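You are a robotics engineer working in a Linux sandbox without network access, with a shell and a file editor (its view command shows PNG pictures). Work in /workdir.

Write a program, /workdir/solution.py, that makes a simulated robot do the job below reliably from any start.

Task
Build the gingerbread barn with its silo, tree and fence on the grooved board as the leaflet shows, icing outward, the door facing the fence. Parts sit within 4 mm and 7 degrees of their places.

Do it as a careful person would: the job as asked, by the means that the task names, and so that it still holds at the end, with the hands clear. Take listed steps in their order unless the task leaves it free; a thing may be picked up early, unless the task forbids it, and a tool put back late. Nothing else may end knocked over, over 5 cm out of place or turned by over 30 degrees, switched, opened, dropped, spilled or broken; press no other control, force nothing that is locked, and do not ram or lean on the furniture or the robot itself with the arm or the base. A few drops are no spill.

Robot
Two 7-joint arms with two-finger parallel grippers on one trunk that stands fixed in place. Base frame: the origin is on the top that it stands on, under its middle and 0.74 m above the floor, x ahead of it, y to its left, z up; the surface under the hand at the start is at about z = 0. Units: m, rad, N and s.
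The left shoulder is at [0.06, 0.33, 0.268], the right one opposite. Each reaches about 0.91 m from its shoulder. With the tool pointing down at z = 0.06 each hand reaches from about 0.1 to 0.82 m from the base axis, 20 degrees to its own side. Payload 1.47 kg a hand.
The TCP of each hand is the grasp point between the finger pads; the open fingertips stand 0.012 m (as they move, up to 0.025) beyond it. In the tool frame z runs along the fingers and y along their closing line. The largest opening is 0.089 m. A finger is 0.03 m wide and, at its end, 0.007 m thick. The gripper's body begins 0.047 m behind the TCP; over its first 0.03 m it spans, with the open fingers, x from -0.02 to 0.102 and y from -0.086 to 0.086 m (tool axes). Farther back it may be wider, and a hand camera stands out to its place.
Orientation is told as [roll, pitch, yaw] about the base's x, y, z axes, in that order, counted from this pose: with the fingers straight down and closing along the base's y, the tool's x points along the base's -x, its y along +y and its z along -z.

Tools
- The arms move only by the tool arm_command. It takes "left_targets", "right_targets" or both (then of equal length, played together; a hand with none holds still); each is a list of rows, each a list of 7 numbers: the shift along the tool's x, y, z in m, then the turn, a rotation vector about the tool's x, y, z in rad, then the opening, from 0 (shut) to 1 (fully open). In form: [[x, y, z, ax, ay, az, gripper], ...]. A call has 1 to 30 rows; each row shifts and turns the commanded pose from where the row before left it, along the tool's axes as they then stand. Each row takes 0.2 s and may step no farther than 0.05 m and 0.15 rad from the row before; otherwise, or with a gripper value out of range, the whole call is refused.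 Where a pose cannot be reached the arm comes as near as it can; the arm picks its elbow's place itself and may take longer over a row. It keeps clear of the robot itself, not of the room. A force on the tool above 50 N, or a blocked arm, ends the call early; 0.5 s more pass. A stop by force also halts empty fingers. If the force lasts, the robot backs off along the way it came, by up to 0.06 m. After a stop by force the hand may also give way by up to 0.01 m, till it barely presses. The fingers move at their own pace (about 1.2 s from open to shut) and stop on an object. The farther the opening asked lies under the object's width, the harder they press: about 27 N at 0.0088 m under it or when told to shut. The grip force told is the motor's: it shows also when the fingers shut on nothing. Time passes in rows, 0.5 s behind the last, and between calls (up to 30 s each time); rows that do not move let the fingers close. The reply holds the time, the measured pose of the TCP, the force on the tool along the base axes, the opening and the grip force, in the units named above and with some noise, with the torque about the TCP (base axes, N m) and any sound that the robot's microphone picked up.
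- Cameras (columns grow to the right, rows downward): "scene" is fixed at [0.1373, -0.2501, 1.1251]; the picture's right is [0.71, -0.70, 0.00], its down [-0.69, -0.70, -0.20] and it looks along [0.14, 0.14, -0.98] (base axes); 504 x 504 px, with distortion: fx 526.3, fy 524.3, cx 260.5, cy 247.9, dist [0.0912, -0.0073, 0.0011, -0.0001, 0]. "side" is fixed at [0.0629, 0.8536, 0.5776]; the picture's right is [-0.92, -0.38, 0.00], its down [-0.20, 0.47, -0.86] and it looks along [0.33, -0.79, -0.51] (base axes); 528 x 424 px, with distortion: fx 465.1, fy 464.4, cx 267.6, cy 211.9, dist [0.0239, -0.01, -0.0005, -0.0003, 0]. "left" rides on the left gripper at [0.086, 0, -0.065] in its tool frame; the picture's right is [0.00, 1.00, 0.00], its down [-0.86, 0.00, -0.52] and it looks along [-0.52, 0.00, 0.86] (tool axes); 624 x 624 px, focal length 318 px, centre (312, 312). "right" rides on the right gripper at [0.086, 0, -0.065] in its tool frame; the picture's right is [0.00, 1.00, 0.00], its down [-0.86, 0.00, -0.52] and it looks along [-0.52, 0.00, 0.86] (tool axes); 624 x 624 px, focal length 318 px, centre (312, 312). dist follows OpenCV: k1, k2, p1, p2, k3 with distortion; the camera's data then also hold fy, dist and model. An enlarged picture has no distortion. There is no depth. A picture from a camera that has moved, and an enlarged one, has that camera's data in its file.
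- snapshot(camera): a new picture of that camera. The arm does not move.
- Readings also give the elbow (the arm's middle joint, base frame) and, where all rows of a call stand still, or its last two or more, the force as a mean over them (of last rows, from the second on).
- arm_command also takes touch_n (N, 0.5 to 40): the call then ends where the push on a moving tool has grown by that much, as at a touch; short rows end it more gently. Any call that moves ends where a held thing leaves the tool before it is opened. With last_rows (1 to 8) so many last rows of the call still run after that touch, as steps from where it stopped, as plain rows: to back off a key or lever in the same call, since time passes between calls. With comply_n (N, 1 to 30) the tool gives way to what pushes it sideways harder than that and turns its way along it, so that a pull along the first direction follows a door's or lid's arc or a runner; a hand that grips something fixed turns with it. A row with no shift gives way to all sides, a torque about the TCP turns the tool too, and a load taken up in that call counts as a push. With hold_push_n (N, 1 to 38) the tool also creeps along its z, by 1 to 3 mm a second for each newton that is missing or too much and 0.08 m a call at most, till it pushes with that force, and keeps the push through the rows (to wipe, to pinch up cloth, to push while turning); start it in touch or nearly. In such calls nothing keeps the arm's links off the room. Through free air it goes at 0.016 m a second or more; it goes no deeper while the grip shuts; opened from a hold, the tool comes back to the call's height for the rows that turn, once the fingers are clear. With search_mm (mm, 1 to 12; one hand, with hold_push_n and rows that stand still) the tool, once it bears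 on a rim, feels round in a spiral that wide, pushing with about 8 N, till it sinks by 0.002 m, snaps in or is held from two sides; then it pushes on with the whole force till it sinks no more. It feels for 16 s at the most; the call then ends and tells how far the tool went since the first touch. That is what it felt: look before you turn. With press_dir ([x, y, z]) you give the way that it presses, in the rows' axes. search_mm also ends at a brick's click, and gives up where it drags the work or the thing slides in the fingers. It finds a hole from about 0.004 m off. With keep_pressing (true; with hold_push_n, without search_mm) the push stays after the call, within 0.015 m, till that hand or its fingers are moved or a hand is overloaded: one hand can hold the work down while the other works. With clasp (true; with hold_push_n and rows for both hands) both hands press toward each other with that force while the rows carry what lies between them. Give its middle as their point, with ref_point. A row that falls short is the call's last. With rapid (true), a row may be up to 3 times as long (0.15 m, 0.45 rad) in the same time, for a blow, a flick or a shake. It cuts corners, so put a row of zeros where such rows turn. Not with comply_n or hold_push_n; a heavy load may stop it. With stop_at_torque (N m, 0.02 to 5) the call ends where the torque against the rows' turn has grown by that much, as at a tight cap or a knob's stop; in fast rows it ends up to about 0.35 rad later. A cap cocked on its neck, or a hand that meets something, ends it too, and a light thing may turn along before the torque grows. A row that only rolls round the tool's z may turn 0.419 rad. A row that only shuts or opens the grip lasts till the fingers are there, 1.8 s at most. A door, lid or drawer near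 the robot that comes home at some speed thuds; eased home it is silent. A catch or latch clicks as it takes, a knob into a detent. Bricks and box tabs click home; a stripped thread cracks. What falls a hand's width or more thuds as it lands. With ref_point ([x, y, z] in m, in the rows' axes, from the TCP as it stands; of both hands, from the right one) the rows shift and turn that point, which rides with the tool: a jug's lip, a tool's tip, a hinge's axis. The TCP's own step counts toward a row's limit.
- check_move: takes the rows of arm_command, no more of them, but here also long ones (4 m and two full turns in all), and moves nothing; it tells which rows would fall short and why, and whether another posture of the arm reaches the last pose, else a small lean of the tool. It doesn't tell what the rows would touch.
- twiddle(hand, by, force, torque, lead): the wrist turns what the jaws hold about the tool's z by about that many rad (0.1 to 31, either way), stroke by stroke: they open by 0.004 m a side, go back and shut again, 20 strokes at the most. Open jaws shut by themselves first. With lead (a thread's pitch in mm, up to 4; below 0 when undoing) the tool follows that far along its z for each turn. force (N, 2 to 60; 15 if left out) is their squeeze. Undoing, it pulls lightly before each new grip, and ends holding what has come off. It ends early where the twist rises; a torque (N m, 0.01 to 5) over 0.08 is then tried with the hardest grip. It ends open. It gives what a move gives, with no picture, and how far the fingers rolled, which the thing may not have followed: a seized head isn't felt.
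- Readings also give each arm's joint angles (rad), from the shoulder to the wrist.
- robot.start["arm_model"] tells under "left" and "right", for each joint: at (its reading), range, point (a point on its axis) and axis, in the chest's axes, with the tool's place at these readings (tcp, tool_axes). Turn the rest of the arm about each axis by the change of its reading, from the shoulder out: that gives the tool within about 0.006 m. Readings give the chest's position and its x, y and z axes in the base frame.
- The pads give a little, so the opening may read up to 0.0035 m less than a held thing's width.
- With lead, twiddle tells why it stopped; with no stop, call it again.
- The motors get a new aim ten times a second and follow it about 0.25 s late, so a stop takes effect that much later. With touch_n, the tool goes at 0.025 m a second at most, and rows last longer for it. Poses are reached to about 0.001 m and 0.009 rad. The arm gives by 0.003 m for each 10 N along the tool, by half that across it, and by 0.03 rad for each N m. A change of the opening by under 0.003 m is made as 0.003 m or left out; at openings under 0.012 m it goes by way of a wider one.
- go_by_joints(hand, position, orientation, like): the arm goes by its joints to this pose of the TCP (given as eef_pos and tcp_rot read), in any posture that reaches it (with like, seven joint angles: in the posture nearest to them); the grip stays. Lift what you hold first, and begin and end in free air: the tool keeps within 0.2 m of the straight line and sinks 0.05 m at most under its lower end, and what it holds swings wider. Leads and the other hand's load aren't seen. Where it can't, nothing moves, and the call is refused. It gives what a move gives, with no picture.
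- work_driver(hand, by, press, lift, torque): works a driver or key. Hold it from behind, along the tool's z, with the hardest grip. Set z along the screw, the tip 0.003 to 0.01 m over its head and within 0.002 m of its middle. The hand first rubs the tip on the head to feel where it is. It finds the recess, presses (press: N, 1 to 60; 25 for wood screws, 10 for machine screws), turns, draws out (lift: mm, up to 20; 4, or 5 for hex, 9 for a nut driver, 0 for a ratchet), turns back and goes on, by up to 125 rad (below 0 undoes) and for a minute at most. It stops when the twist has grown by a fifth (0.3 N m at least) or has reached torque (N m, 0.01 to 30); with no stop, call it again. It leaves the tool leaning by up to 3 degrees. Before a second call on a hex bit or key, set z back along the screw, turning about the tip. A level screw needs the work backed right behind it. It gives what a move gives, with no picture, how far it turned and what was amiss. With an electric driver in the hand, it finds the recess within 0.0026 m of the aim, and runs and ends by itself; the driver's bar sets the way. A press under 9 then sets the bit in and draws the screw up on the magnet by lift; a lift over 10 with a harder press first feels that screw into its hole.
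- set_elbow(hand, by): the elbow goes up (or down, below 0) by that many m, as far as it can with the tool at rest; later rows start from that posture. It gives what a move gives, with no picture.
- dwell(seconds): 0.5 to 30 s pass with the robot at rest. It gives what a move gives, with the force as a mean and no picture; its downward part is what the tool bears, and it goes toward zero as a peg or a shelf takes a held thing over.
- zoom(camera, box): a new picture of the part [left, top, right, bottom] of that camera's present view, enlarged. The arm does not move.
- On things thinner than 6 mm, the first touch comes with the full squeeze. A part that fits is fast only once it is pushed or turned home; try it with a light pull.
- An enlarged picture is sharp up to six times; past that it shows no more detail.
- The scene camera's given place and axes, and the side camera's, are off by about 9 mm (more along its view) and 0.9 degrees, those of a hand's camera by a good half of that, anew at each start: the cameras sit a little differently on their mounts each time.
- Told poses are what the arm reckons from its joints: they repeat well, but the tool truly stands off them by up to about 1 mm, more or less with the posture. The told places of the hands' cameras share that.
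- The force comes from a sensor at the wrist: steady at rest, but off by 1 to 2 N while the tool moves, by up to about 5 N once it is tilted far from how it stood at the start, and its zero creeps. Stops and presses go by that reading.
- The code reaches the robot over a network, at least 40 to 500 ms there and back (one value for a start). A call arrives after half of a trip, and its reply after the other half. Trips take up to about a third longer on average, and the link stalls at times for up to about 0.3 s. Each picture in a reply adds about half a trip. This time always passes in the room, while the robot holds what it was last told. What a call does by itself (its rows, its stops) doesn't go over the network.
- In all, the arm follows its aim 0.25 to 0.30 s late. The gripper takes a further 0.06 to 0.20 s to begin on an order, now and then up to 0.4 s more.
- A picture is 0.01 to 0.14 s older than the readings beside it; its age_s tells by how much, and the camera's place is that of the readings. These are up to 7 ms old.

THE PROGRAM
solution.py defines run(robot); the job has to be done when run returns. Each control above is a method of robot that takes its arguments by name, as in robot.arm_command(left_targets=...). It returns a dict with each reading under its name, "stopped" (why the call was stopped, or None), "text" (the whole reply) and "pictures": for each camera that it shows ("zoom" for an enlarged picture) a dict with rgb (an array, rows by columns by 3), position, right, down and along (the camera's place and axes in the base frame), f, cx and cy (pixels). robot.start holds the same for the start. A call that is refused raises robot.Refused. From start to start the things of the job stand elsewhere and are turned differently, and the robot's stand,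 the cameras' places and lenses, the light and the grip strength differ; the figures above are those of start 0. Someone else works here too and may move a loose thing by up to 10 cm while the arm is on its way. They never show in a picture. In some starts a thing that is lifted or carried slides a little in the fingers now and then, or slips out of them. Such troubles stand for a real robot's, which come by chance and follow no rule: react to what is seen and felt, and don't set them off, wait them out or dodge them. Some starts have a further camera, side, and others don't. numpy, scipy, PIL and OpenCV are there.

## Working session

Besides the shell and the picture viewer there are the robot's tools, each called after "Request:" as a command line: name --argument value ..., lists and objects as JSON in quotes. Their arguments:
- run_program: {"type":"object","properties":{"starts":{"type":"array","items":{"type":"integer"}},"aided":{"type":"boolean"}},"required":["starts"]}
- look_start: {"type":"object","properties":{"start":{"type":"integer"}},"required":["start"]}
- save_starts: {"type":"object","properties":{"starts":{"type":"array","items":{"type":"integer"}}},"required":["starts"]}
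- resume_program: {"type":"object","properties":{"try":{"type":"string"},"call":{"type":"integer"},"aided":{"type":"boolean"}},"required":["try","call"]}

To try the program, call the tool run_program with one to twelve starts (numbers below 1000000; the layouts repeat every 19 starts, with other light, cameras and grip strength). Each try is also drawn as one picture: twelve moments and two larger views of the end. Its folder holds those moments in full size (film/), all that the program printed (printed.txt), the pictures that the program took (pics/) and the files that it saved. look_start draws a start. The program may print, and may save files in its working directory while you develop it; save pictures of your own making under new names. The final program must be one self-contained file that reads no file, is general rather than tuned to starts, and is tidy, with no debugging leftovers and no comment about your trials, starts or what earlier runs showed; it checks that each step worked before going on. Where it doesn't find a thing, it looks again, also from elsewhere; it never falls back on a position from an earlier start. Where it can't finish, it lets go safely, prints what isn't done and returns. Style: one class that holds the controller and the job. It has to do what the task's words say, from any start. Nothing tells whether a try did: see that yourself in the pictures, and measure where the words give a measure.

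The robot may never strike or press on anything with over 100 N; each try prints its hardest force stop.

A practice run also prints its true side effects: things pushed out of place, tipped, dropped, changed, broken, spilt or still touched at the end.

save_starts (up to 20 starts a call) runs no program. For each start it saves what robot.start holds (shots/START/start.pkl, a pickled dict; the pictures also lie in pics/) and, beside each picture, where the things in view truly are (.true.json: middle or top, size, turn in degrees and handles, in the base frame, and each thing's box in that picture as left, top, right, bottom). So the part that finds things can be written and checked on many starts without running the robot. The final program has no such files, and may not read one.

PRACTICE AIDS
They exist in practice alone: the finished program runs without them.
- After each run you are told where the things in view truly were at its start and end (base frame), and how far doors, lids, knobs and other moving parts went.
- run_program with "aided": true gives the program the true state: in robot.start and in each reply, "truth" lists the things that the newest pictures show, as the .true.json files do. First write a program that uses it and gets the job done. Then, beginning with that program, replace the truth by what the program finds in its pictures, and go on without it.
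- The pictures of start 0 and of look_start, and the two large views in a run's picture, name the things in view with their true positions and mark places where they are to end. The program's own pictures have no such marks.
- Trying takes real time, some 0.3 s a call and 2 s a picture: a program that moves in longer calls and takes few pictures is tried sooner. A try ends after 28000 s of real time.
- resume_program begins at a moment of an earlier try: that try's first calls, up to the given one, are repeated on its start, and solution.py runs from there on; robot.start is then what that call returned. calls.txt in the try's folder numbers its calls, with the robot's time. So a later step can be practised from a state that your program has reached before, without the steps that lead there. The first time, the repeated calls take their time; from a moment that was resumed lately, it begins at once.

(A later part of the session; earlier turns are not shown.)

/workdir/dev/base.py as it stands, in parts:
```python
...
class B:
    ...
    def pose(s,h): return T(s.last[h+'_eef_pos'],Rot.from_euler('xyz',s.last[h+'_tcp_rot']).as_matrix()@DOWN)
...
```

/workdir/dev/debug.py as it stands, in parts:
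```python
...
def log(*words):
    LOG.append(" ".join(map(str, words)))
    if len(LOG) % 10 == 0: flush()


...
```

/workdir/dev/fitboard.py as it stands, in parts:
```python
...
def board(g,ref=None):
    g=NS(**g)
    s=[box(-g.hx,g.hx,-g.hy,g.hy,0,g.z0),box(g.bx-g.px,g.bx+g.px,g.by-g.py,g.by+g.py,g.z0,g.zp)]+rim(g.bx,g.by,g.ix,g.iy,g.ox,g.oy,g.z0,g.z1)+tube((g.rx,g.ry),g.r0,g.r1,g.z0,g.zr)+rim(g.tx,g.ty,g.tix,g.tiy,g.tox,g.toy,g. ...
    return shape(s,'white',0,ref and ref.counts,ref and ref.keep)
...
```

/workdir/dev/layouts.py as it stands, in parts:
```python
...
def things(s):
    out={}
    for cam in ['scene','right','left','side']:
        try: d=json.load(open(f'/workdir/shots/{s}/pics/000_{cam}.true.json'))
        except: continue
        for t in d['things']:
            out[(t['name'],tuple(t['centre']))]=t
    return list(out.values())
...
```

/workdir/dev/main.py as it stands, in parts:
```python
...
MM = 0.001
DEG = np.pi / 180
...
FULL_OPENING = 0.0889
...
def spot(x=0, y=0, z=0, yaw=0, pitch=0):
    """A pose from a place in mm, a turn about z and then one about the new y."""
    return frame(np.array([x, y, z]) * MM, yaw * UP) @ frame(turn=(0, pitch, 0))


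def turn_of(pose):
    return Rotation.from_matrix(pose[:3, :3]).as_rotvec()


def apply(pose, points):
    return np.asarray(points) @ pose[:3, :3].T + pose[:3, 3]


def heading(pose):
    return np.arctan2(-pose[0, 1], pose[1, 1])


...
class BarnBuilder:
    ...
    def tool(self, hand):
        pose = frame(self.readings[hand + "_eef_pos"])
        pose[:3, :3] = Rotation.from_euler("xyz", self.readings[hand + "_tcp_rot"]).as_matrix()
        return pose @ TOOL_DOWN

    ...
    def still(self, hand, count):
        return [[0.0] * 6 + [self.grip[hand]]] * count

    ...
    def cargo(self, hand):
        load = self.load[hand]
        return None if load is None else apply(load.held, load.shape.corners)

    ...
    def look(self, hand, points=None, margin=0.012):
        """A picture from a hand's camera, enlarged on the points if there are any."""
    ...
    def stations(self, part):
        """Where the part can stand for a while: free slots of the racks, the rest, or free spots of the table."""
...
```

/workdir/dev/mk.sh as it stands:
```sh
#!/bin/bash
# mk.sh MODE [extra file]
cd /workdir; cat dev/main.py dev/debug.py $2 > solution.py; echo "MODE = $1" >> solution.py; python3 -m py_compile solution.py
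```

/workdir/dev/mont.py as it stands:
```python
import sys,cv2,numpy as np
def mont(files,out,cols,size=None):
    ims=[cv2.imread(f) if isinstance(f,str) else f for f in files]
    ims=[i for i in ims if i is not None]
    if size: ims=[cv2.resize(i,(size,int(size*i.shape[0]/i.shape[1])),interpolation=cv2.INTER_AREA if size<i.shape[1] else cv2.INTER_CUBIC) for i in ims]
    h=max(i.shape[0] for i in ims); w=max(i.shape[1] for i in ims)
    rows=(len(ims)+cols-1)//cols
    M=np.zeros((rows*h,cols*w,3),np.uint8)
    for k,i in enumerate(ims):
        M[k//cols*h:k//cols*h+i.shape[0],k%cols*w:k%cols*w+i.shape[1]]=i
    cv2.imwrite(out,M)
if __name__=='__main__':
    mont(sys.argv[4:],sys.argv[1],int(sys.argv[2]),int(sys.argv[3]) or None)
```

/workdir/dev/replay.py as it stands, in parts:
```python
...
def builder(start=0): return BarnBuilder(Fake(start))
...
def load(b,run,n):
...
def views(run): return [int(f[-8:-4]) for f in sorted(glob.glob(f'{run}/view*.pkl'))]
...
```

View /tmp/a.png

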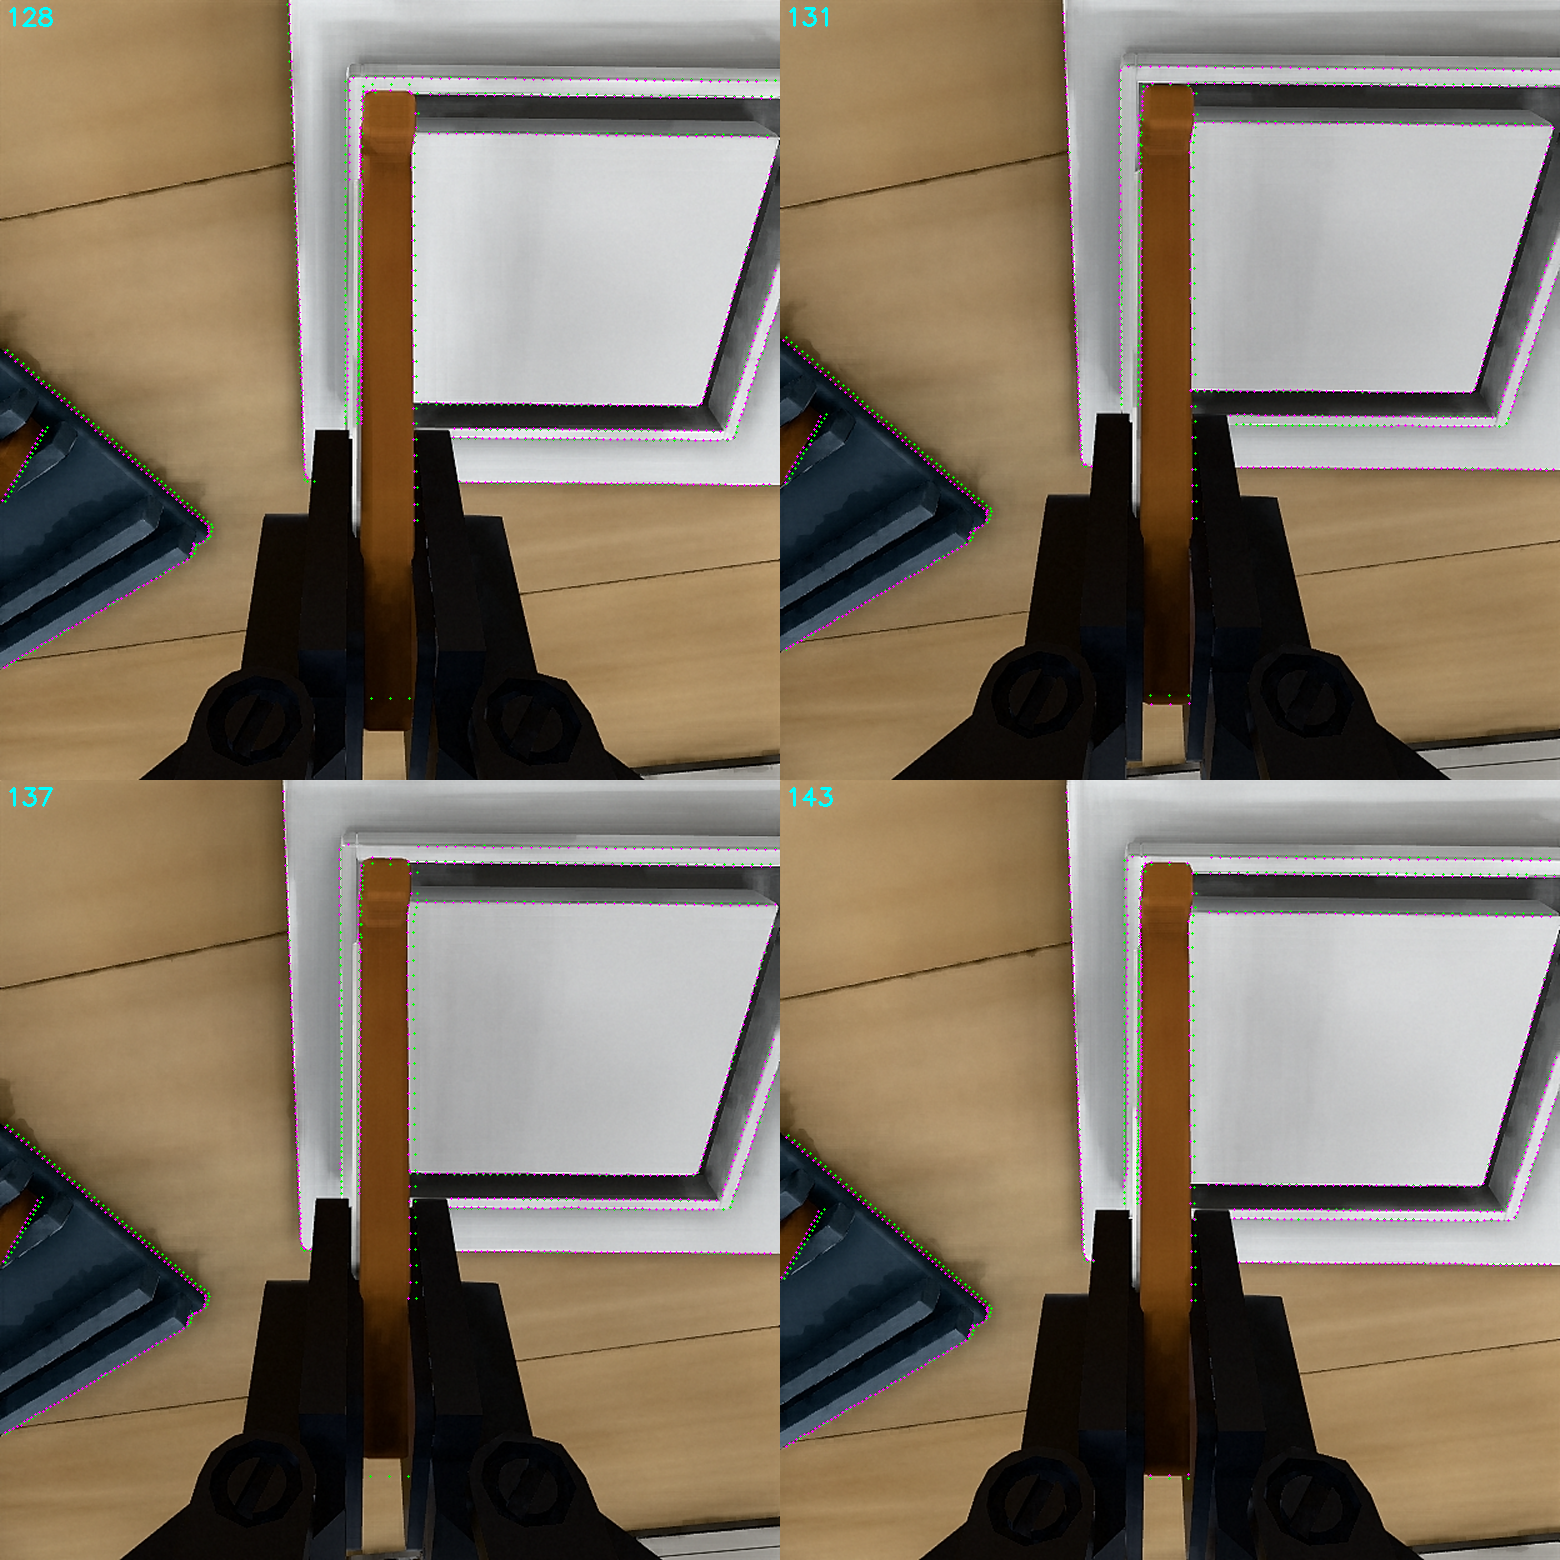

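View /tmp/b.png

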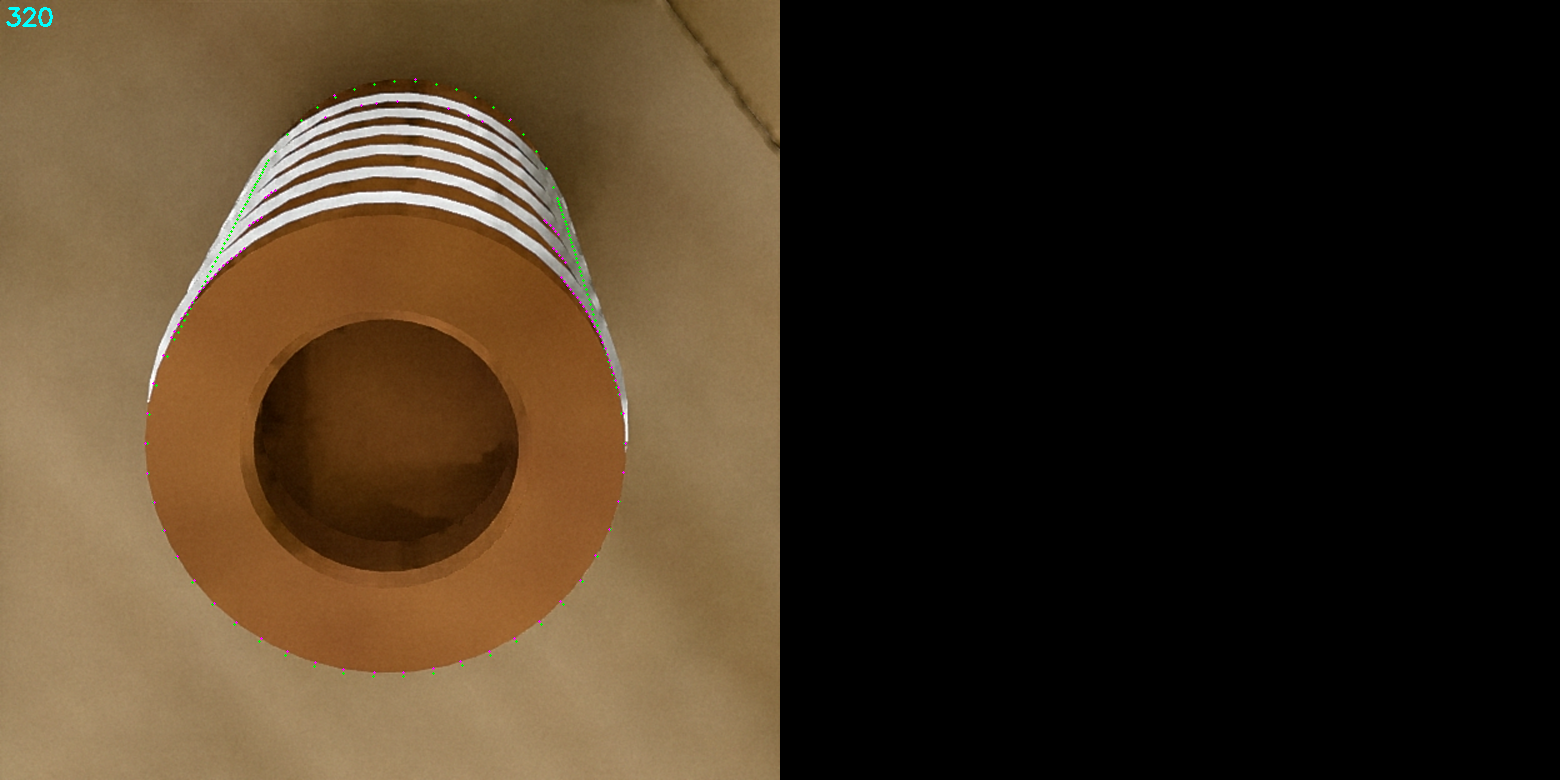

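```bash
cd /workdir && grep -E "stopped in row|lowered" runs/030_start7/log.txt | cut -c1-230 | head -30; ls runs/030_start7 | head -20; for s in 0 8 9; do grep -E "lowered" runs/030_start$s/log.txt | cut -d' ' -f4- | tr '\n' '|' | sed 's/True //g; s/  */ /g'; echo; done
```

```text
[129 t=268.5] lowered window gable 0 True 8.955 [0. 0.] [0.53 0.85 8.95]
[132 t=275.9] lowered window gable 1 True 8.456 [-1.1  0. ] [-1.8   0.29  8.46]
[135 t=281.2] lowered window gable 2 True 12.66 [1.1 0. ] [ 0.88  0.3  12.66]
[138 t=287.7] lowered window gable 3 True 9.459 [-0.55  0.96] [-1.13  0.85  9.46]
[141 t=295.5] lowered window gable 4 True 5.461 [-0.55 -0.96] [-0.26 -0.38  5.46]
[144 t=302.2] lowered window gable 5 True 8.864 [0.55 0.96] [0.09 0.99 8.86]
[149 t=312.2] lowered window gable 6 True 8.565 [ 0.55 -0.96] [-0.21 -0.28  8.56]
[152 t=318.8] lowered window gable 7 True 10.27 [-1.65  0.96] [-1.7   1.46 10.27]
[157 t=328.8] lowered window gable 8 True 10.27 [-1.65 -0.96] [-1.54 -0.69 10.27]
[162 t=339.4] lowered window gable 9 True 5.977 [1.65 0.96] [1.28 0.78 5.98]
[167 t=349.2] lowered window gable 10 True 10.29 [ 1.65 -0.96] [ 1.29 -0.45 10.29]
[170 t=355.7] lowered window gable 11 True 10.69 [-2.2  0. ] [-2.05  0.34 10.69]
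[173 t=363.0] lowered window gable 12 True 7.286 [2.2 0. ] [ 2.33 -0.06  7.29]
[176 t=369.6] lowered window gable 13 True 11.49 [0.   1.91] [-0.1   2.25 11.49]
[179 t=376.2] lowered window gable 14 True 9.787 [ 0.   -1.91] [-0.01 -0.54  9.79]
[182 t=382.9] lowered window gable 15 True 9.89 [-1.1   1.91] [-1.17  1.9   9.89]
[185 t=389.7] lowered window gable 16 True 10.09 [-1.1  -1.91] [-1.69 -0.87 10.09]
[188 t=395.7] lowered window gable 17 True 11.69 [1.1  1.91] [ 1.22  1.47 11.69]
[191 t=402.8] lowered window gable 18 True 9.192 [ 1.1  -1.91] [ 1.47 -1.15  9.19]
calls.txt
film
film.png
log.txt
pics
printed.txt
solution.py
state0096_window_gable.pkl
view0008.pkl
view0010.pkl
view0012.pkl
view0014.pkl
view0016.pkl
view0018.pkl
view0022.pkl
view0024.pkl
view0026.pkl
view0028.pkl
view0030.pkl
view0032.pkl
window gable 0 0.7305 [0. 0.] [0.09 0.04 0.73]|door gable 0 9.733 [0. 0.] [-0.19 0.12 9.73]|door gable 1 0.2353 [-1.1 0. ] [-0.32 0.67 0.24]|wall 0 0.7714 [0. 0.] [ 0.44 -0.3 0.77]|wall 0 0.1193 [0. 0.] [-0.34 -0.14 0.12]|roof 0 False -4.087 [0. 0.] [-0.29 0.2 -4.09]|roof 0 0.1352 [0. 0.] [ 1.13 -0.46 0.14]|stick 0 1.791 [0. 0.] [ 0.06 -0.91 1.79]|silo 0 10.19 [0. 0.] [ 0.21 0.46 10.19]|silo 1 9.55 [-0.7 0. ] [-1. 0.27 9.55]|silo 2 10.16 [0.7 0. ] [ 0.56 0.56 10.16]|silo 3 9.996 [-0.35 0.61] [ 0.05 1.04 10. ]|silo 4 10.02 [-0.35 -0.61] [-0.55 0.1 10.02]|silo 5 10.24 [0.35 0.61] [ 0.55 0.77 10.24]|silo 6 11.19 [ 0.35 -0.61] [ 0.18 -0.63 11.19]|silo 7 0.1956 [-1.05 0.61] [-0.48 0.26 0.2 ]|dome 0 0.7371 [0. 0.] [0.12 0.91 0.74]|fence 0 0.1717 [0. 0.] [-0.22 -0.24 0.17]|tree 0 9.695 [0. 0.] [0.65 0.46 9.69]|tree 1 10.09 [-1.1 0. ] [-0.63 0.27 10.09]|tree 2 10.49 [1.1 0. ] [ 1.17 0.17 10.49]|tree 3 10.39 [-0.55 0.96] [-0.86 1.1 10.39]|tree 4 0.1941 [-0.55 -0.96] [-0.69 -0.45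 0.19]|
window gable 0 0.01542 [0. 0.] [-0.15 0.12 0.02]|door gable 0 13.64 [0. 0.] [ 0.18 -0.42 13.64]|door gable 1 12.24 [-1.1 0. ] [-0.61 0.12 12.24]|door gable 2 12.64 [1.1 0. ] [ 1.52 -0.77 12.64]|door gable 3 2.039 [-0.55 0.96] [-0.17 0.72 2.04]|wall 0 0.1385 [0. 0.] [-0.15 -0.26 0.14]|wall 0 0.4743 [0. 0.] [ 0.91 -0.26 0.47]|roof 0 0.07443 [0. 0.] [0.9 0.25 0.07]|roof 0 0.339 [0. 0.] [ 1.62 -0.05 0.34]|stick 0 1.45 [0. 0.] [0.04 0.57 1.45]|silo 0 10.1 [0. 0.] [ 0.25 0.14 10.1 ]|silo 1 10.97 [-0.7 0. ] [-0.34 -0.28 10.97]|silo 2 0.2452 [0.7 0. ] [0.48 0.45 0.25]|dome 0 6.987 [0. 0.] [-0.23 -0.11 6.99]|dome 1 7.205 [-1.1 0. ] [-0.86 -0.02 7.21]|dome 2 7.076 [1.1 0. ] [1.33 0.07 7.08]|dome 3 7.111 [-0.55 0.96] [-1.38 1.14 7.11]|dome 4 0.5279 [-0.55 -0.96] [ 0.11 -1.32 0.53]|fence 0 0.761 [0. 0.] [-0.42 -0.14 0.76]|tree 0 10.11 [0. 0.] [ 0.65 0.21 10.11]|tree 1 11.01 [-1.1 0. ] [-0.75 -0.77 11.01]|tree 2 10.42 [1.1 0. ] [ 1.65 0.32 10.42]|tree 3 8.814 [-0.55 0.96] [0.2 1.28 8.81]|tree 4 0.6149 [-0.55 -0.96] [-0.16 -0.39 0.61]|
window gable 0 0.03308 [0. 0.] [-0.13 -0.01 0.03]|door gable 0 1.054 [0. 0.] [0.32 0.19 1.05]|wall 0 0.3521 [0. 0.] [0.32 0.52 0.35]|wall 0 -0.03033 [0. 0.] [-0.18 -0.35 -0.03]|roof 0 -0.2935 [0. 0.] [ 0.51 0.11 -0.29]|roof 0 -0.8776 [0. 0.] [ 1.46 0.08 -0.88]|stick 0 2.075 [0. 0.] [0.01 0.1 2.08]|silo 0 9.824 [0. 0.] [0.63 0.4 9.82]|silo 1 11.36 [-0.7 0. ] [-0.17 0.63 11.36]|silo 2 10.43 [0.7 0. ] [ 0.85 0.12 10.43]|silo 3 11.72 [-0.35 0.61] [-0.61 0.62 11.72]|silo 4 11.52 [-0.35 -0.61] [-0.08 -0.22 11.52]|silo 5 1.122 [0.35 0.61] [1.2 0.53 1.12]|dome 0 -0.8335 [0. 0.] [ 0.1 -0.55 -0.83]|fence 0 0.4441 [0. 0.] [-0.22 -0.09 0.44]|tree 0 9.661 [0. 0.] [ 0.03 -0.57 9.66]|tree 1 9.961 [-1.1 0. ] [-0.77 -0.1 9.96]|tree 2 10.26 [1.1 0. ] [ 1.45 -0.86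 10.26]|tree 3 -0.03918 [-0.55 0.96] [ 0.06 0.92 -0.04]|
```

```bash
cd /workdir && python3 - <<'E'
import sys; sys.path.insert(0,'dev')
from replay import *
b=builder()
run='runs/030_start7'
for n in (124,126,128,131,134,137,140,143,146,148,151,156,161):
    try: v=load(b,run,n)
    except Exception as e: print(n,e); continue
    p=b.things[v.d['load'][0]]
    tr=[t for t in v.d['truth'] if t['name']=='window gable'][0]
    print(n,{k:tr[k] for k in tr if k in('centre','size','yaw','tilt','foot_top_z')}, (inv(b.board.pose)@v.tool@p.held)[:3,3]*1000, turn_of(inv(b.board.pose)@v.tool@p.held@spot(yaw=np.pi))*1000)
print(tr)
print([t for t in v.d['truth'] if 'board' in t['name']][0], b.board.pose[:3,3]*1000, heading(b.board.pose)/DEG)
E
```

```text
124 {'centre': [0.272, -0.024, 0.103], 'size': [0.126, 0.007, 0.098], 'yaw': -12.0, 'tilt': 0, 'foot_top_z': [0.053, 0.152]} [-38.48  71.76  62.65] [-4.08  0.74  3.08]
126 {'centre': [0.272, -0.023, 0.085], 'size': [0.126, 0.007, 0.098], 'yaw': -12.0, 'tilt': 0, 'foot_top_z': [0.036, 0.134]} [-38.29  70.85  35.75] [-1.84  0.11 -4.73]
128 {'centre': [0.271, -0.024, 0.089], 'size': [0.126, 0.007, 0.098], 'yaw': -12.0, 'tilt': 0, 'foot_top_z': [0.04, 0.138]} [-37.25  71.86  35.95] [ 3.29 -5.75  4.52]
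131 {'centre': [0.273, -0.023, 0.084], 'size': [0.126, 0.007, 0.098], 'yaw': -12.0, 'tilt': 0, 'foot_top_z': [0.035, 0.133]} [-39.45  70.95  34.15] [1.18 1.48 3.28]
134 {'centre': [0.27, -0.023, 0.085], 'size': [0.126, 0.007, 0.098], 'yaw': -12.0, 'tilt': 0, 'foot_top_z': [0.036, 0.135]} [-36.5   71.51  34.36] [0.69 1.22 3.71]
137 {'centre': [0.273, -0.023, 0.08], 'size': [0.126, 0.007, 0.098], 'yaw': -12.0, 'tilt': 0, 'foot_top_z': [0.031, 0.13]} [-39.73  71.08  33.66] [0.48 1.62 4.17]
140 {'centre': [0.27, -0.022, 0.083], 'size': [0.126, 0.007, 0.098], 'yaw': -12.0, 'tilt': 0, 'foot_top_z': [0.034, 0.133]} [-36.62  70.76  33.56] [1.74 1.32 3.68]
143 {'centre': [0.271, -0.024, 0.083], 'size': [0.126, 0.007, 0.098], 'yaw': -12.0, 'tilt': 0, 'foot_top_z': [0.034, 0.132]} [-37.77  72.13  34.56] [2.29 1.2  3.87]
146 {'centre': [0.273, -0.022, 0.084], 'size': [0.126, 0.007, 0.098], 'yaw': -12.0, 'tilt': 0, 'foot_top_z': [0.034, 0.133]} [-39.01  70.64  34.56] [1.65 1.54 3.87]
148 {'centre': [0.271, -0.023, 0.084], 'size': [0.126, 0.007, 0.098], 'yaw': -12.0, 'tilt': 0, 'foot_top_z': [0.035, 0.134]} [-37.93  70.77  35.96] [-2.87 -0.53  4.39]
151 {'centre': [0.272, -0.024, 0.084], 'size': [0.126, 0.007, 0.098], 'yaw': -12.0, 'tilt': 0, 'foot_top_z': [0.035, 0.133]} [-38.38  72.32  34.66] [-2.5  -1.08  4.  ]
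156 {'centre': [0.272, -0.024, 0.086], 'size': [0.126, 0.007, 0.098], 'yaw': -12.0, 'tilt': 1, 'foot_top_z': [0.036, 0.135]} [-38.31  72.07  36.07] [ 4.46  2.34 -6.32]
161 {'centre': [0.272, -0.023, 0.086], 'size': [0.126, 0.007, 0.098], 'yaw': -12.0, 'tilt': 0, 'foot_top_z': [0.036, 0.135]} [-38.68  71.03  35.97] [-4.27 -0.58  4.1 ]
{'name': 'window gable', 'centre': [0.272, -0.023, 0.086], 'size': [0.126, 0.007, 0.098], 'yaw': -12.0, 'tilt': 0, 'foot_top_z': [0.036, 0.135]}
{'name': 'grooved cake board', 'centre': [0.249, 0.055, 0.01], 'size': [0.23, 0.184, 0.02], 'yaw': 168.0, 'tilt': 0, 'foot_top_z': [0.0, 0.02]} [248.86  54.36   0.28] 168.13940875862016
```

```bash
cd /workdir && cat > /tmp/x.py <<'E'
RESUME = "/workdir/runs/030_start7/state0096_window_gable.pkl"
class X(Resumed):
    count = 0
    def send(self, hand, rows, **o):
        if o.get("touch_n") == 2:
            f0 = np.array(self.readings[hand + "_contact_force"]); m0 = np.array(self.readings[hand + "_moment"])
        r = super().send(hand, rows, **o)
        if o.get("touch_n") == 2:
            R = self.board.pose[:3, :3]
            log("STOP", r, "F", (np.array(self.readings[hand + "_contact_force"]) - f0) @ R, "M*1000", (np.array(self.readings[hand + "_moment"]) - m0) @ R * 1000, "z", self.tool(hand)[2, 3])
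            p = self.load[hand]
            t = [t for t in self.robot.snapshot(camera=hand)["truth"] if t["name"] == p.name]
            log("   truth", t)
            self.look(hand, np.vstack([apply(self.tool(hand), self.cargo(hand))]), 0.01)
            self.count += 1
            if self.count > 5: raise SystemError
        return r
E
dev/mk.sh X /tmp/x.py
```

```text
(no output)
```

Request:
resume_program --try "030_start7" --call 96 --aided true

```text
start 7: the program ran to its end; ended at 564 s after 178 calls; force stops 0; side effects: gb wall0 is still touched; picture: runs/031_start7/film.png
truly, at the start (base frame, m): grooved cake board middle [0.249, 0.055, 0.01], turned 168.0 degrees; door gable middle [0.266, 0.289, 0.055], turned -69.0 degrees; window gable middle [0.37, -0.149, 0.055], turned -64.0 degrees; gingerbread wall middle [0.218, 0.271, 0.034], turned -69.0 degrees; gingerbread roof middle [0.278, 0.481, 0.012], turned -49.0 degrees; gingerbread wall middle [0.323, -0.171, 0.034], turned -64.0 degrees; gingerbread roof middle [0.214, -0.335, 0.012], turned -43.0 degrees; peppermint stick middle [0.403, 0.4, 0.02], turned 171.0 degrees; gingerbread silo middle [0.061, -0.171, 0.043], turned 149.0 degrees; candy dome middle [0.374, -0.299, 0.015], turned 4.0 degrees; gingerbread tree middle [0.276, -0.194, 0.044], turned -64.0 degrees; gingerbread fence middle [0.169, 0.253, 0.025], turned -69.0 degrees; biscuit rest middle [0.323, -0.171, 0.009], turned -64.0 degrees; gingerbread leaflet middle [0.628, 0.024, 0.133], turned -92.0 degrees; mixing bowl middle [0.585, -0.45, 0.058], turned -90.0 degrees; biscuit rest middle [0.218, 0.271, 0.009], turned -69.0 degrees
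truly, at the end (base frame, m): grooved cake board middle [0.249, 0.055, 0.01], turned 168.0 degrees; door gable middle [0.291, 0.071, 0.057], turned 168.0 degrees; window gable middle [0.271, -0.023, 0.057], turned -12.0 degrees; gingerbread wall middle [0.323, 0.016, 0.049], turned 78.0 degrees; gingerbread roof middle [0.278, 0.481, 0.012], turned -49.0 degrees; gingerbread wall middle [0.241, 0.032, 0.036], turned -102.0 degrees; gingerbread roof middle [0.214, -0.335, 0.012], turned -43.0 degrees; peppermint stick middle [0.403, 0.4, 0.02], turned 171.0 degrees; gingerbread silo middle [0.061, -0.171, 0.043], turned 149.0 degrees; candy dome middle [0.374, -0.299, 0.015], turned 4.0 degrees; gingerbread tree middle [0.276, -0.194, 0.044], turned -64.0 degrees; gingerbread fence middle [0.169, 0.253, 0.025], turned -69.0 degrees; biscuit rest middle [0.323, -0.172, 0.009], turned -64.0 degrees; biscuit rest middle [0.218, 0.271, 0.009], turned -69.0 degrees; gingerbread leaflet middle [0.628, 0.024, 0.133], turned -92.0 degrees; candy rest middle [0.403, 0.4, 0.01], turned -99.0 degrees
EXC SystemError()
seated 3 hops 5 []
```

```bash
cd /workdir && grep -vE "near seat|refine|in hand" runs/031_start7/log.txt | cut -c1-260 | head -70
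```

```text
[4 t=212.6] plan window gable right 0 0.07057 0
[15 t=234.1] gripped window gable 6.5 18.7
[19 t=241.1] gripped window gable 6.5 18.3
[23 t=248.0] gripped window gable 6.5 18.5
      truth-in-hand [ 0.07 -0.21  9.5 ] yaw 0.2 tilt 0 open 6.5
      truth-in-hand [ 0.07 -0.21  9.5 ] yaw 0.2 tilt 0 open 6.5
[28 t=254.9] slide window gable 10 74.4 30.35 [23.85 27.59 30.35 32.73 35.55 42.89 44.85 51.59 58.07 61.62 69.05 73.57]
      truth-in-hand [-0.41  0.16 -0.99] yaw -0.4 tilt 0 open 6.5
[30 t=259.2] slide window gable 10 69.44 30.17 [32.04 30.78 30.17 33.49 39.93 40.05 43.27 48.17 52.61 55.03 63.45 66.5 ]
STOP stopped in row 26 (right hand): the force on the tool changed by as much as was asked; the commanded pose now lies on the row's line, as far along as the tool got F [-0.35 -0.28  0.8 ] M*1000 [ 10.67 -99.93 -10.  ] z 0.0926
   truth [{'name': 'window gable', 'centre': [0.271, -0.023, 0.057], 'size': [0.126, 0.007, 0.098], 'yaw': -12.0, 'tilt': 0, 'foot_top_z': [0.008, 0.106]}]
      truth-in-hand [ 0.23  0.42 -0.3 ] yaw -0.4 tilt 0 open 6.5
[33 t=266.6] lowered window gable 0 True -0.4519 [0. 0.] [-0.27  0.14 -0.45]
[37 t=273.9] inspect window gable 0.9302 [ 0.02  0.47 -0.04] [5.88 0.17 1.31]
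[45 t=294.8] plan door gable left 0 1.948 20
[56 t=316.6] gripped door gable 6.5 17.7
[60 t=323.6] gripped door gable 6.5 17.5
[64 t=330.4] gripped door gable 6.5 19.1
      truth-in-hand [-0.74  0.16  0.01] yaw -0.2 tilt 0 open 6.5
      truth-in-hand [-0.74  0.16  0.01] yaw -0.2 tilt 0 open 6.5
[70 t=341.5] slide door gable 0 117.1 117.1 [105.53 113.4  117.06 108.77 103.01  99.88  94.41  87.41  78.69  66.08  61.54  59.95]
      truth-in-hand [-0.69  0.17 -0.18] yaw 0.3 tilt 0 open 6.5
[72 t=346.1] slide door gable 0 115.9 115.9 [101.67 112.71 115.9  110.21 104.28 101.55  97.3   90.78  80.3   71.3   64.02  61.32]
      truth-in-hand [-0.94 -0.01 -0.05] yaw -0.2 tilt 0 open 6.5
[74 t=349.1] slide door gable 0 117.2 117.2 [105.02 112.   117.22 109.29 104.3  101.56  95.49  88.09  81.16  68.36  63.24  60.47]
STOP stopped in row 26 (left hand): the force on the tool changed by as much as was asked; the commanded pose now lies on the row's line, as far along as the tool got F [-0.08  0.39  0.6 ] M*1000 [-17.51 -13.9   10.  ] z 0.0865
   truth [{'name': 'door gable', 'centre': [0.291, 0.07, 0.057], 'size': [0.126, 0.007, 0.098], 'yaw': 168.0, 'tilt': 0, 'foot_top_z': [0.008, 0.106]}]
      truth-in-hand [-0.73 -0.04  0.13] yaw -0.2 tilt 0 open 6.5
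[77 t=356.5] lowered door gable 0 True 0.3781 [0. 0.] [-0.35  0.05  0.38]
[81 t=363.4] inspect door gable 0.9669 [ 0.08 -0.47 -0.05] [-3.03 -0.08 -2.03]
[89 t=383.4] plan wall right 0 1.296 20
[100 t=404.4] gripped wall 6.5 18.5
[104 t=411.3] gripped wall 6.5 18.1
[108 t=418.4] gripped wall 6.5 18.9
      truth-in-hand [-1.02 -0.1   7.29] yaw -0.1 tilt 0 open 6.5
      truth-in-hand [-1.02 -0.1   7.29] yaw -0.1 tilt 0 open 6.5
[113 t=425.1] slide wall 6 49.95 29.26 [31.95 28.59 29.26 33.21 34.51 37.83 40.51 44.15 49.95 49.62 42.51 39.56]
      truth-in-hand [0.19 0.58 0.69] yaw -0.1 tilt 0 open 6.5
[115 t=429.6] slide wall 6 47.83 23.18 [20.32 22.02 23.18 26.28 31.01 34.07 36.43 42.   47.83 46.48 40.5  38.9 ]
STOP stopped in row 16 (right hand): the force on the tool changed by as much as was asked; the commanded pose now lies on the row's line, as far along as the tool got F [0.29 0.06 0.7 ] M*1000 [13.32 33.5   0.  ] z 0.0715
   truth []
      truth-in-hand [-0.26  0.42  1.09] yaw -0.1 tilt 0 open 6.5
[119 t=441.8] lowered wall 0 True 1.317 [0. 0.] [-0.48  0.47  1.32]
[123 t=448.9] inspect wall 0.9153 [0.   0.78 0.  ] [ 1.89 -0.04 -2.11]
   [127 check_move] right hand would fall short: row 7, 8, 9, 10, 11, 12, 13 (row 7: the arm would meet the other arm; short by 0.011 m and 0.0 rad; another posture of the arm reaches the last pose)
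   [129 check_move] right hand would fall short: row 7, 8, 9, 10, 11, 12, 13, 14, 15 (row 7: the arm would meet the other arm; short by 0.063 m and 0.0 rad; another posture of the arm reaches the last pose)
   [131 check_move] right hand would fall short: row 7, 8, 9, 10, 11, 12, 13 (row 7: the arm would meet the other arm; short by 0.013 m and 0.0 rad; another posture of the arm reaches the last pose)
   [133 check_move] right hand would fall short: row 7, 8, 9, 10, 11, 12, 13, 14 (row 7: the arm would meet the other arm; short by 0.062 m and 0.0 rad; another posture of the arm reaches the last pose)
[135 t=480.1] plan wall right 4 4.829 40
[146 t=502.0] gripped wall 6.5 18.2
[150 t=508.9] gripped wall 6.5 18.4
[154 t=515.8] gripped wall 6.5 18.7
      truth-in-hand [0.33 0.59 6.64] yaw -0.0 tilt 3 open 6.5
      truth-in-hand [0.33 0.59 6.64] yaw -0.0 tilt 3 open 6.5
[160 t=526.8] slide wall 4 42.49 14.7 [12.48 14.88 14.7  20.44 28.15 35.55 42.49 37.74 33.95 35.03 35.93 36.8 ]
      truth-in-hand [-1.11  0.25  2.69] yaw 0.5 tilt 4 open 6.5
[162 t=531.4] slide wall 8 33.65 8.487 [ 5.43  8.96  8.49 15.55 19.96 30.81 31.89 33.19 30.24 33.22 33.65 31.5 ]
      truth-in-hand [-1.71  0.88 -1.02] yaw -0.1 tilt 4 open 6.5
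[164 t=534.4] slide wall 7 31.88 6.063 [13.42  8.45  6.06 13.63 21.4  28.53 31.65 30.13 30.9  31.88 31.74 29.17]
STOP stopped in row 18 (right hand): the force on the tool changed by as much as was asked; the commanded pose now lies on the row's line, as far along as the tool got F [-0.  -0.  -0.1] M*1000 [ 13.94 -17.48  -0.  ] z 0.1341
   truth []
      truth-in-hand [-1.42  1.4  -0.81] yaw -0.0 tilt 4 open 6.5
[167 t=540.0] lowered wall 0 True 59.95 [0. 0.] [-0.29 -0.13 59.95]
      truth-in-hand [-1.87  0.43 -0.23] yaw -0.0 tilt 4 open 6.5
[169 t=543.2] slide wall 8 33.76 7.139 [ 5.09  5.08  7.14 11.5  17.03 25.11 33.01 27.65 32.82 32.39 33.76 29.87]
STOP stopped in row 17 (right hand): the force on the tool changed by as much as was asked; the commanded pose now lies on the row's line, as far along as the tool got F [ 0.04  0.31 -0.  ] M*1000 [-23.71  15.42   0.  ] z 0.1344
   truth []
      truth-in-hand [-1.92  0.58 -1.38] yaw -0.0 tilt 4 open 6.5
[172 t=548.6] lowered wall 1 True 59.25 [-1.1  0. ] [-0.43 -0.99 59.25]
      truth-in-hand [-1.69 -0.07 -1.57] yaw -0.0 tilt 4 open 6.5
```

```bash
cd /workdir && sed -n 125,136p runs/030_start7/calls.txt; cat > /tmp/x.py <<'E'
class X(Debug):
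    def build(self):
        hand = "right"; self.grip[hand] = 4.4 * MM / FULL_OPENING
        R = spot(yaw=168 * DEG)[:3, :3]
        def rep(tag):
            self.readings.update(self.robot.dwell(seconds=0.5))
            t = [t for t in self.robot.snapshot(camera=hand)["truth"] if t["name"] == "window gable"][0]
            log(tag, "F", np.array(self.readings[hand + "_contact_force"]) @ R, "M", np.array(self.readings[hand + "_moment"]) @ R * 1000, "tcp", self.tool(hand)[:3, 3] * 1000, t["centre"], t["foot_top_z"], t["tilt"], self.readings[hand + "_grasp_force"])
        rep("stop")
        for k in range(5):
            self.send(hand, [[0, 0, 0.0012, 0, 0, 0, self.grip[hand]]] + self.still(hand, 2))
            rep(k)
        self.send(hand, [[0, 0, -0.002, 0, 0, 0, self.grip[hand]]] * 10 + self.still(hand, 2))
        rep("up")
E
dev/mk.sh X /tmp/x.py
```

```text
125 259.8 s arm_command
126 260.3 s zoom
127 262.8 s arm_command
128 263.3 s zoom
129 268.5 s arm_command
130 270.4 s arm_command
131 270.9 s zoom
132 275.9 s arm_command
133 277.4 s arm_command
134 277.9 s zoom
135 281.2 s arm_command
136 282.9 s arm_command
```

Request:
resume_program --try "030_start7" --call 129 --aided true

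```text
start 7: the program ran to its end; ended at 299 s after 20 calls; force stops 0; side effects: gb back is still touched; picture: runs/032_start7/film.png
truly, at the start (base frame, m): grooved cake board middle [0.249, 0.055, 0.01], turned 168.0 degrees; door gable middle [0.266, 0.289, 0.055], turned -69.0 degrees; window gable middle [0.37, -0.149, 0.055], turned -64.0 degrees; gingerbread wall middle [0.218, 0.271, 0.034], turned -69.0 degrees; gingerbread roof middle [0.278, 0.481, 0.012], turned -49.0 degrees; gingerbread wall middle [0.323, -0.171, 0.034], turned -64.0 degrees; gingerbread roof middle [0.214, -0.335, 0.012], turned -43.0 degrees; peppermint stick middle [0.403, 0.4, 0.02], turned 171.0 degrees; gingerbread silo middle [0.061, -0.171, 0.043], turned 149.0 degrees; candy dome middle [0.374, -0.299, 0.015], turned 4.0 degrees; gingerbread tree middle [0.276, -0.194, 0.044], turned -64.0 degrees; gingerbread fence middle [0.169, 0.253, 0.025], turned -69.0 degrees; biscuit rest middle [0.323, -0.171, 0.009], turned -64.0 degrees; gingerbread leaflet middle [0.628, 0.024, 0.133], turned -92.0 degrees; mixing bowl middle [0.585, -0.45, 0.058], turned -90.0 degrees; biscuit rest middle [0.218, 0.271, 0.009], turned -69.0 degrees
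truly, at the end (base frame, m): grooved cake board middle [0.249, 0.055, 0.01], turned 168.0 degrees; door gable middle [0.266, 0.289, 0.055], turned -69.0 degrees; window gable middle [0.27, -0.023, 0.079], turned -12.0 degrees; gingerbread wall middle [0.218, 0.271, 0.034], turned -69.0 degrees; gingerbread roof middle [0.278, 0.481, 0.012], turned -49.0 degrees; gingerbread wall middle [0.323, -0.172, 0.034], turned -64.0 degrees; gingerbread roof middle [0.214, -0.335, 0.012], turned -43.0 degrees; peppermint stick middle [0.403, 0.4, 0.02], turned 171.0 degrees; gingerbread silo middle [0.061, -0.171, 0.043], turned 149.0 degrees; candy dome middle [0.374, -0.299, 0.015], turned 4.0 degrees; gingerbread tree middle [0.276, -0.194, 0.044], turned -64.0 degrees; gingerbread fence middle [0.169, 0.253, 0.025], turned -69.0 degrees; biscuit rest middle [0.323, -0.171, 0.009], turned -64.0 degrees; biscuit rest middle [0.218, 0.271, 0.009], turned -69.0 degrees; gingerbread leaflet middle [0.628, 0.024, 0.133], turned -92.0 degrees
seated 0 hops 0 []
```

```bash
cd /workdir && cat runs/032_start7/log.txt | cut -c1-220
```

```text
stop F [ 0.51  0.01 -0.2 ] M [ 35.58 -23.11 -10.  ] tcp [271.9 -22.5  92.2] [0.27, -0.022, 0.065] [0.013, 0.117] 3 18.5
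0 F [ 1.57 -0.18  2.1 ] M [-17.48 -13.94  10.  ] tcp [271.7 -22.4  91.9] [0.27, -0.022, 0.065] [0.013, 0.117] 3 18.2
1 F [ 0.98  0.21 -0.9 ] M [  22.87 -107.6   -20.  ] tcp [271.5 -23.2  89.7] [0.27, -0.023, 0.062] [0.01, 0.114] 3 18.7
2 F [ 2.43  0.11 -0.6 ] M [   2.46 -203.95   10.  ] tcp [271.9 -22.9  88.2] [0.27, -0.023, 0.061] [0.009, 0.113] 2 19.0
3 F [ 0.89 -0.32 -0.3 ] M [  8.93 -90.11  20.  ] tcp [271.8 -22.8  87.2] [0.27, -0.022, 0.06] [0.008, 0.112] 3 18.5
4 F [-0.15 -0.24  0.4 ] M [  -6.47 -113.83    0.  ] tcp [271.7 -22.8  86.5] [0.27, -0.022, 0.059] [0.007, 0.111] 3 18.9
up F [-0.34  0.13 -0.5 ] M [-18.95 -55.14 -10.  ] tcp [272.1 -23.1 106.2] [0.27, -0.023, 0.079] [0.027, 0.131] 3 18.6
cpu 0.591745168
```

```bash
cd /workdir
python3 - <<'E'
import sys; sys.path.insert(0,'dev')
from replay import *
from mont import mont
import re
b=builder(); ims=[]
for run in ('runs/030_start9',):
    L=open(run+'/log.txt').read()
    for m in re.finditer(r'\[(\d+) t=[\d.]+\] refine (window gable|door gable|wall|tree|fence)',L):
        n=int(m.group(1)); vs=[x for x in views(run) if x<=n]
        v=load(b,run,vs[-2] if m.group(2)!='fence' else vs[-1]); ims.append(v.raw[:,:,::-1])
    for m in re.finditer(r'\[(\d+) t=[\d.]+\] inspect (wall|tree|fence)',L):
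        v=load(b,run,int(m.group(1))); ims.append(v.raw[:,:,::-1])
mont(ims[:9],'/tmp/m.png',3,440)
E
```

```text
(no output)
```

View /tmp/m.png

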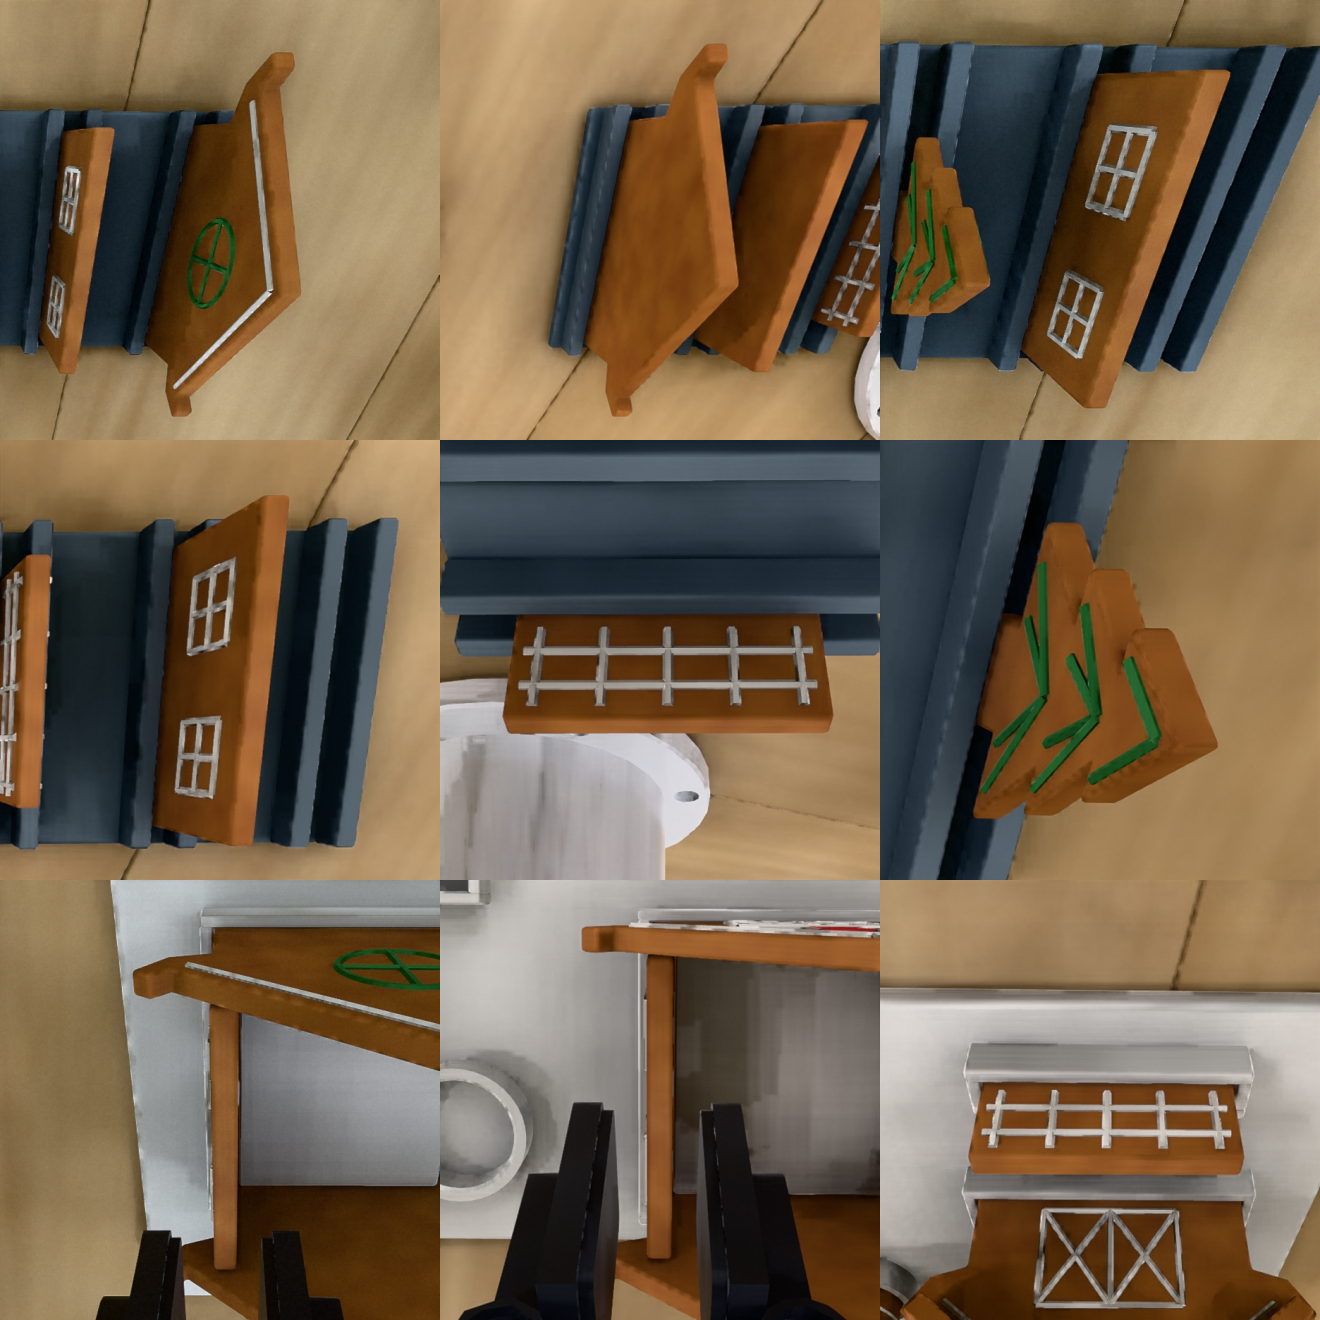

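```bash
cd /workdir && python3 - <<'E'
import sys; sys.path.insert(0,'dev')
from replay import *
from mont import mont
b=builder(); run='runs/030_start8'
vs=views(run)[:13]; print(vs)
ims=[load(b,run,n).raw[:,:,::-1] for n in vs[:12]]
mont(ims,'/tmp/m.png',4,420)
E
```

```text
[8, 10, 12, 14, 16, 18, 22, 24, 26, 28, 30, 32, 33]
```

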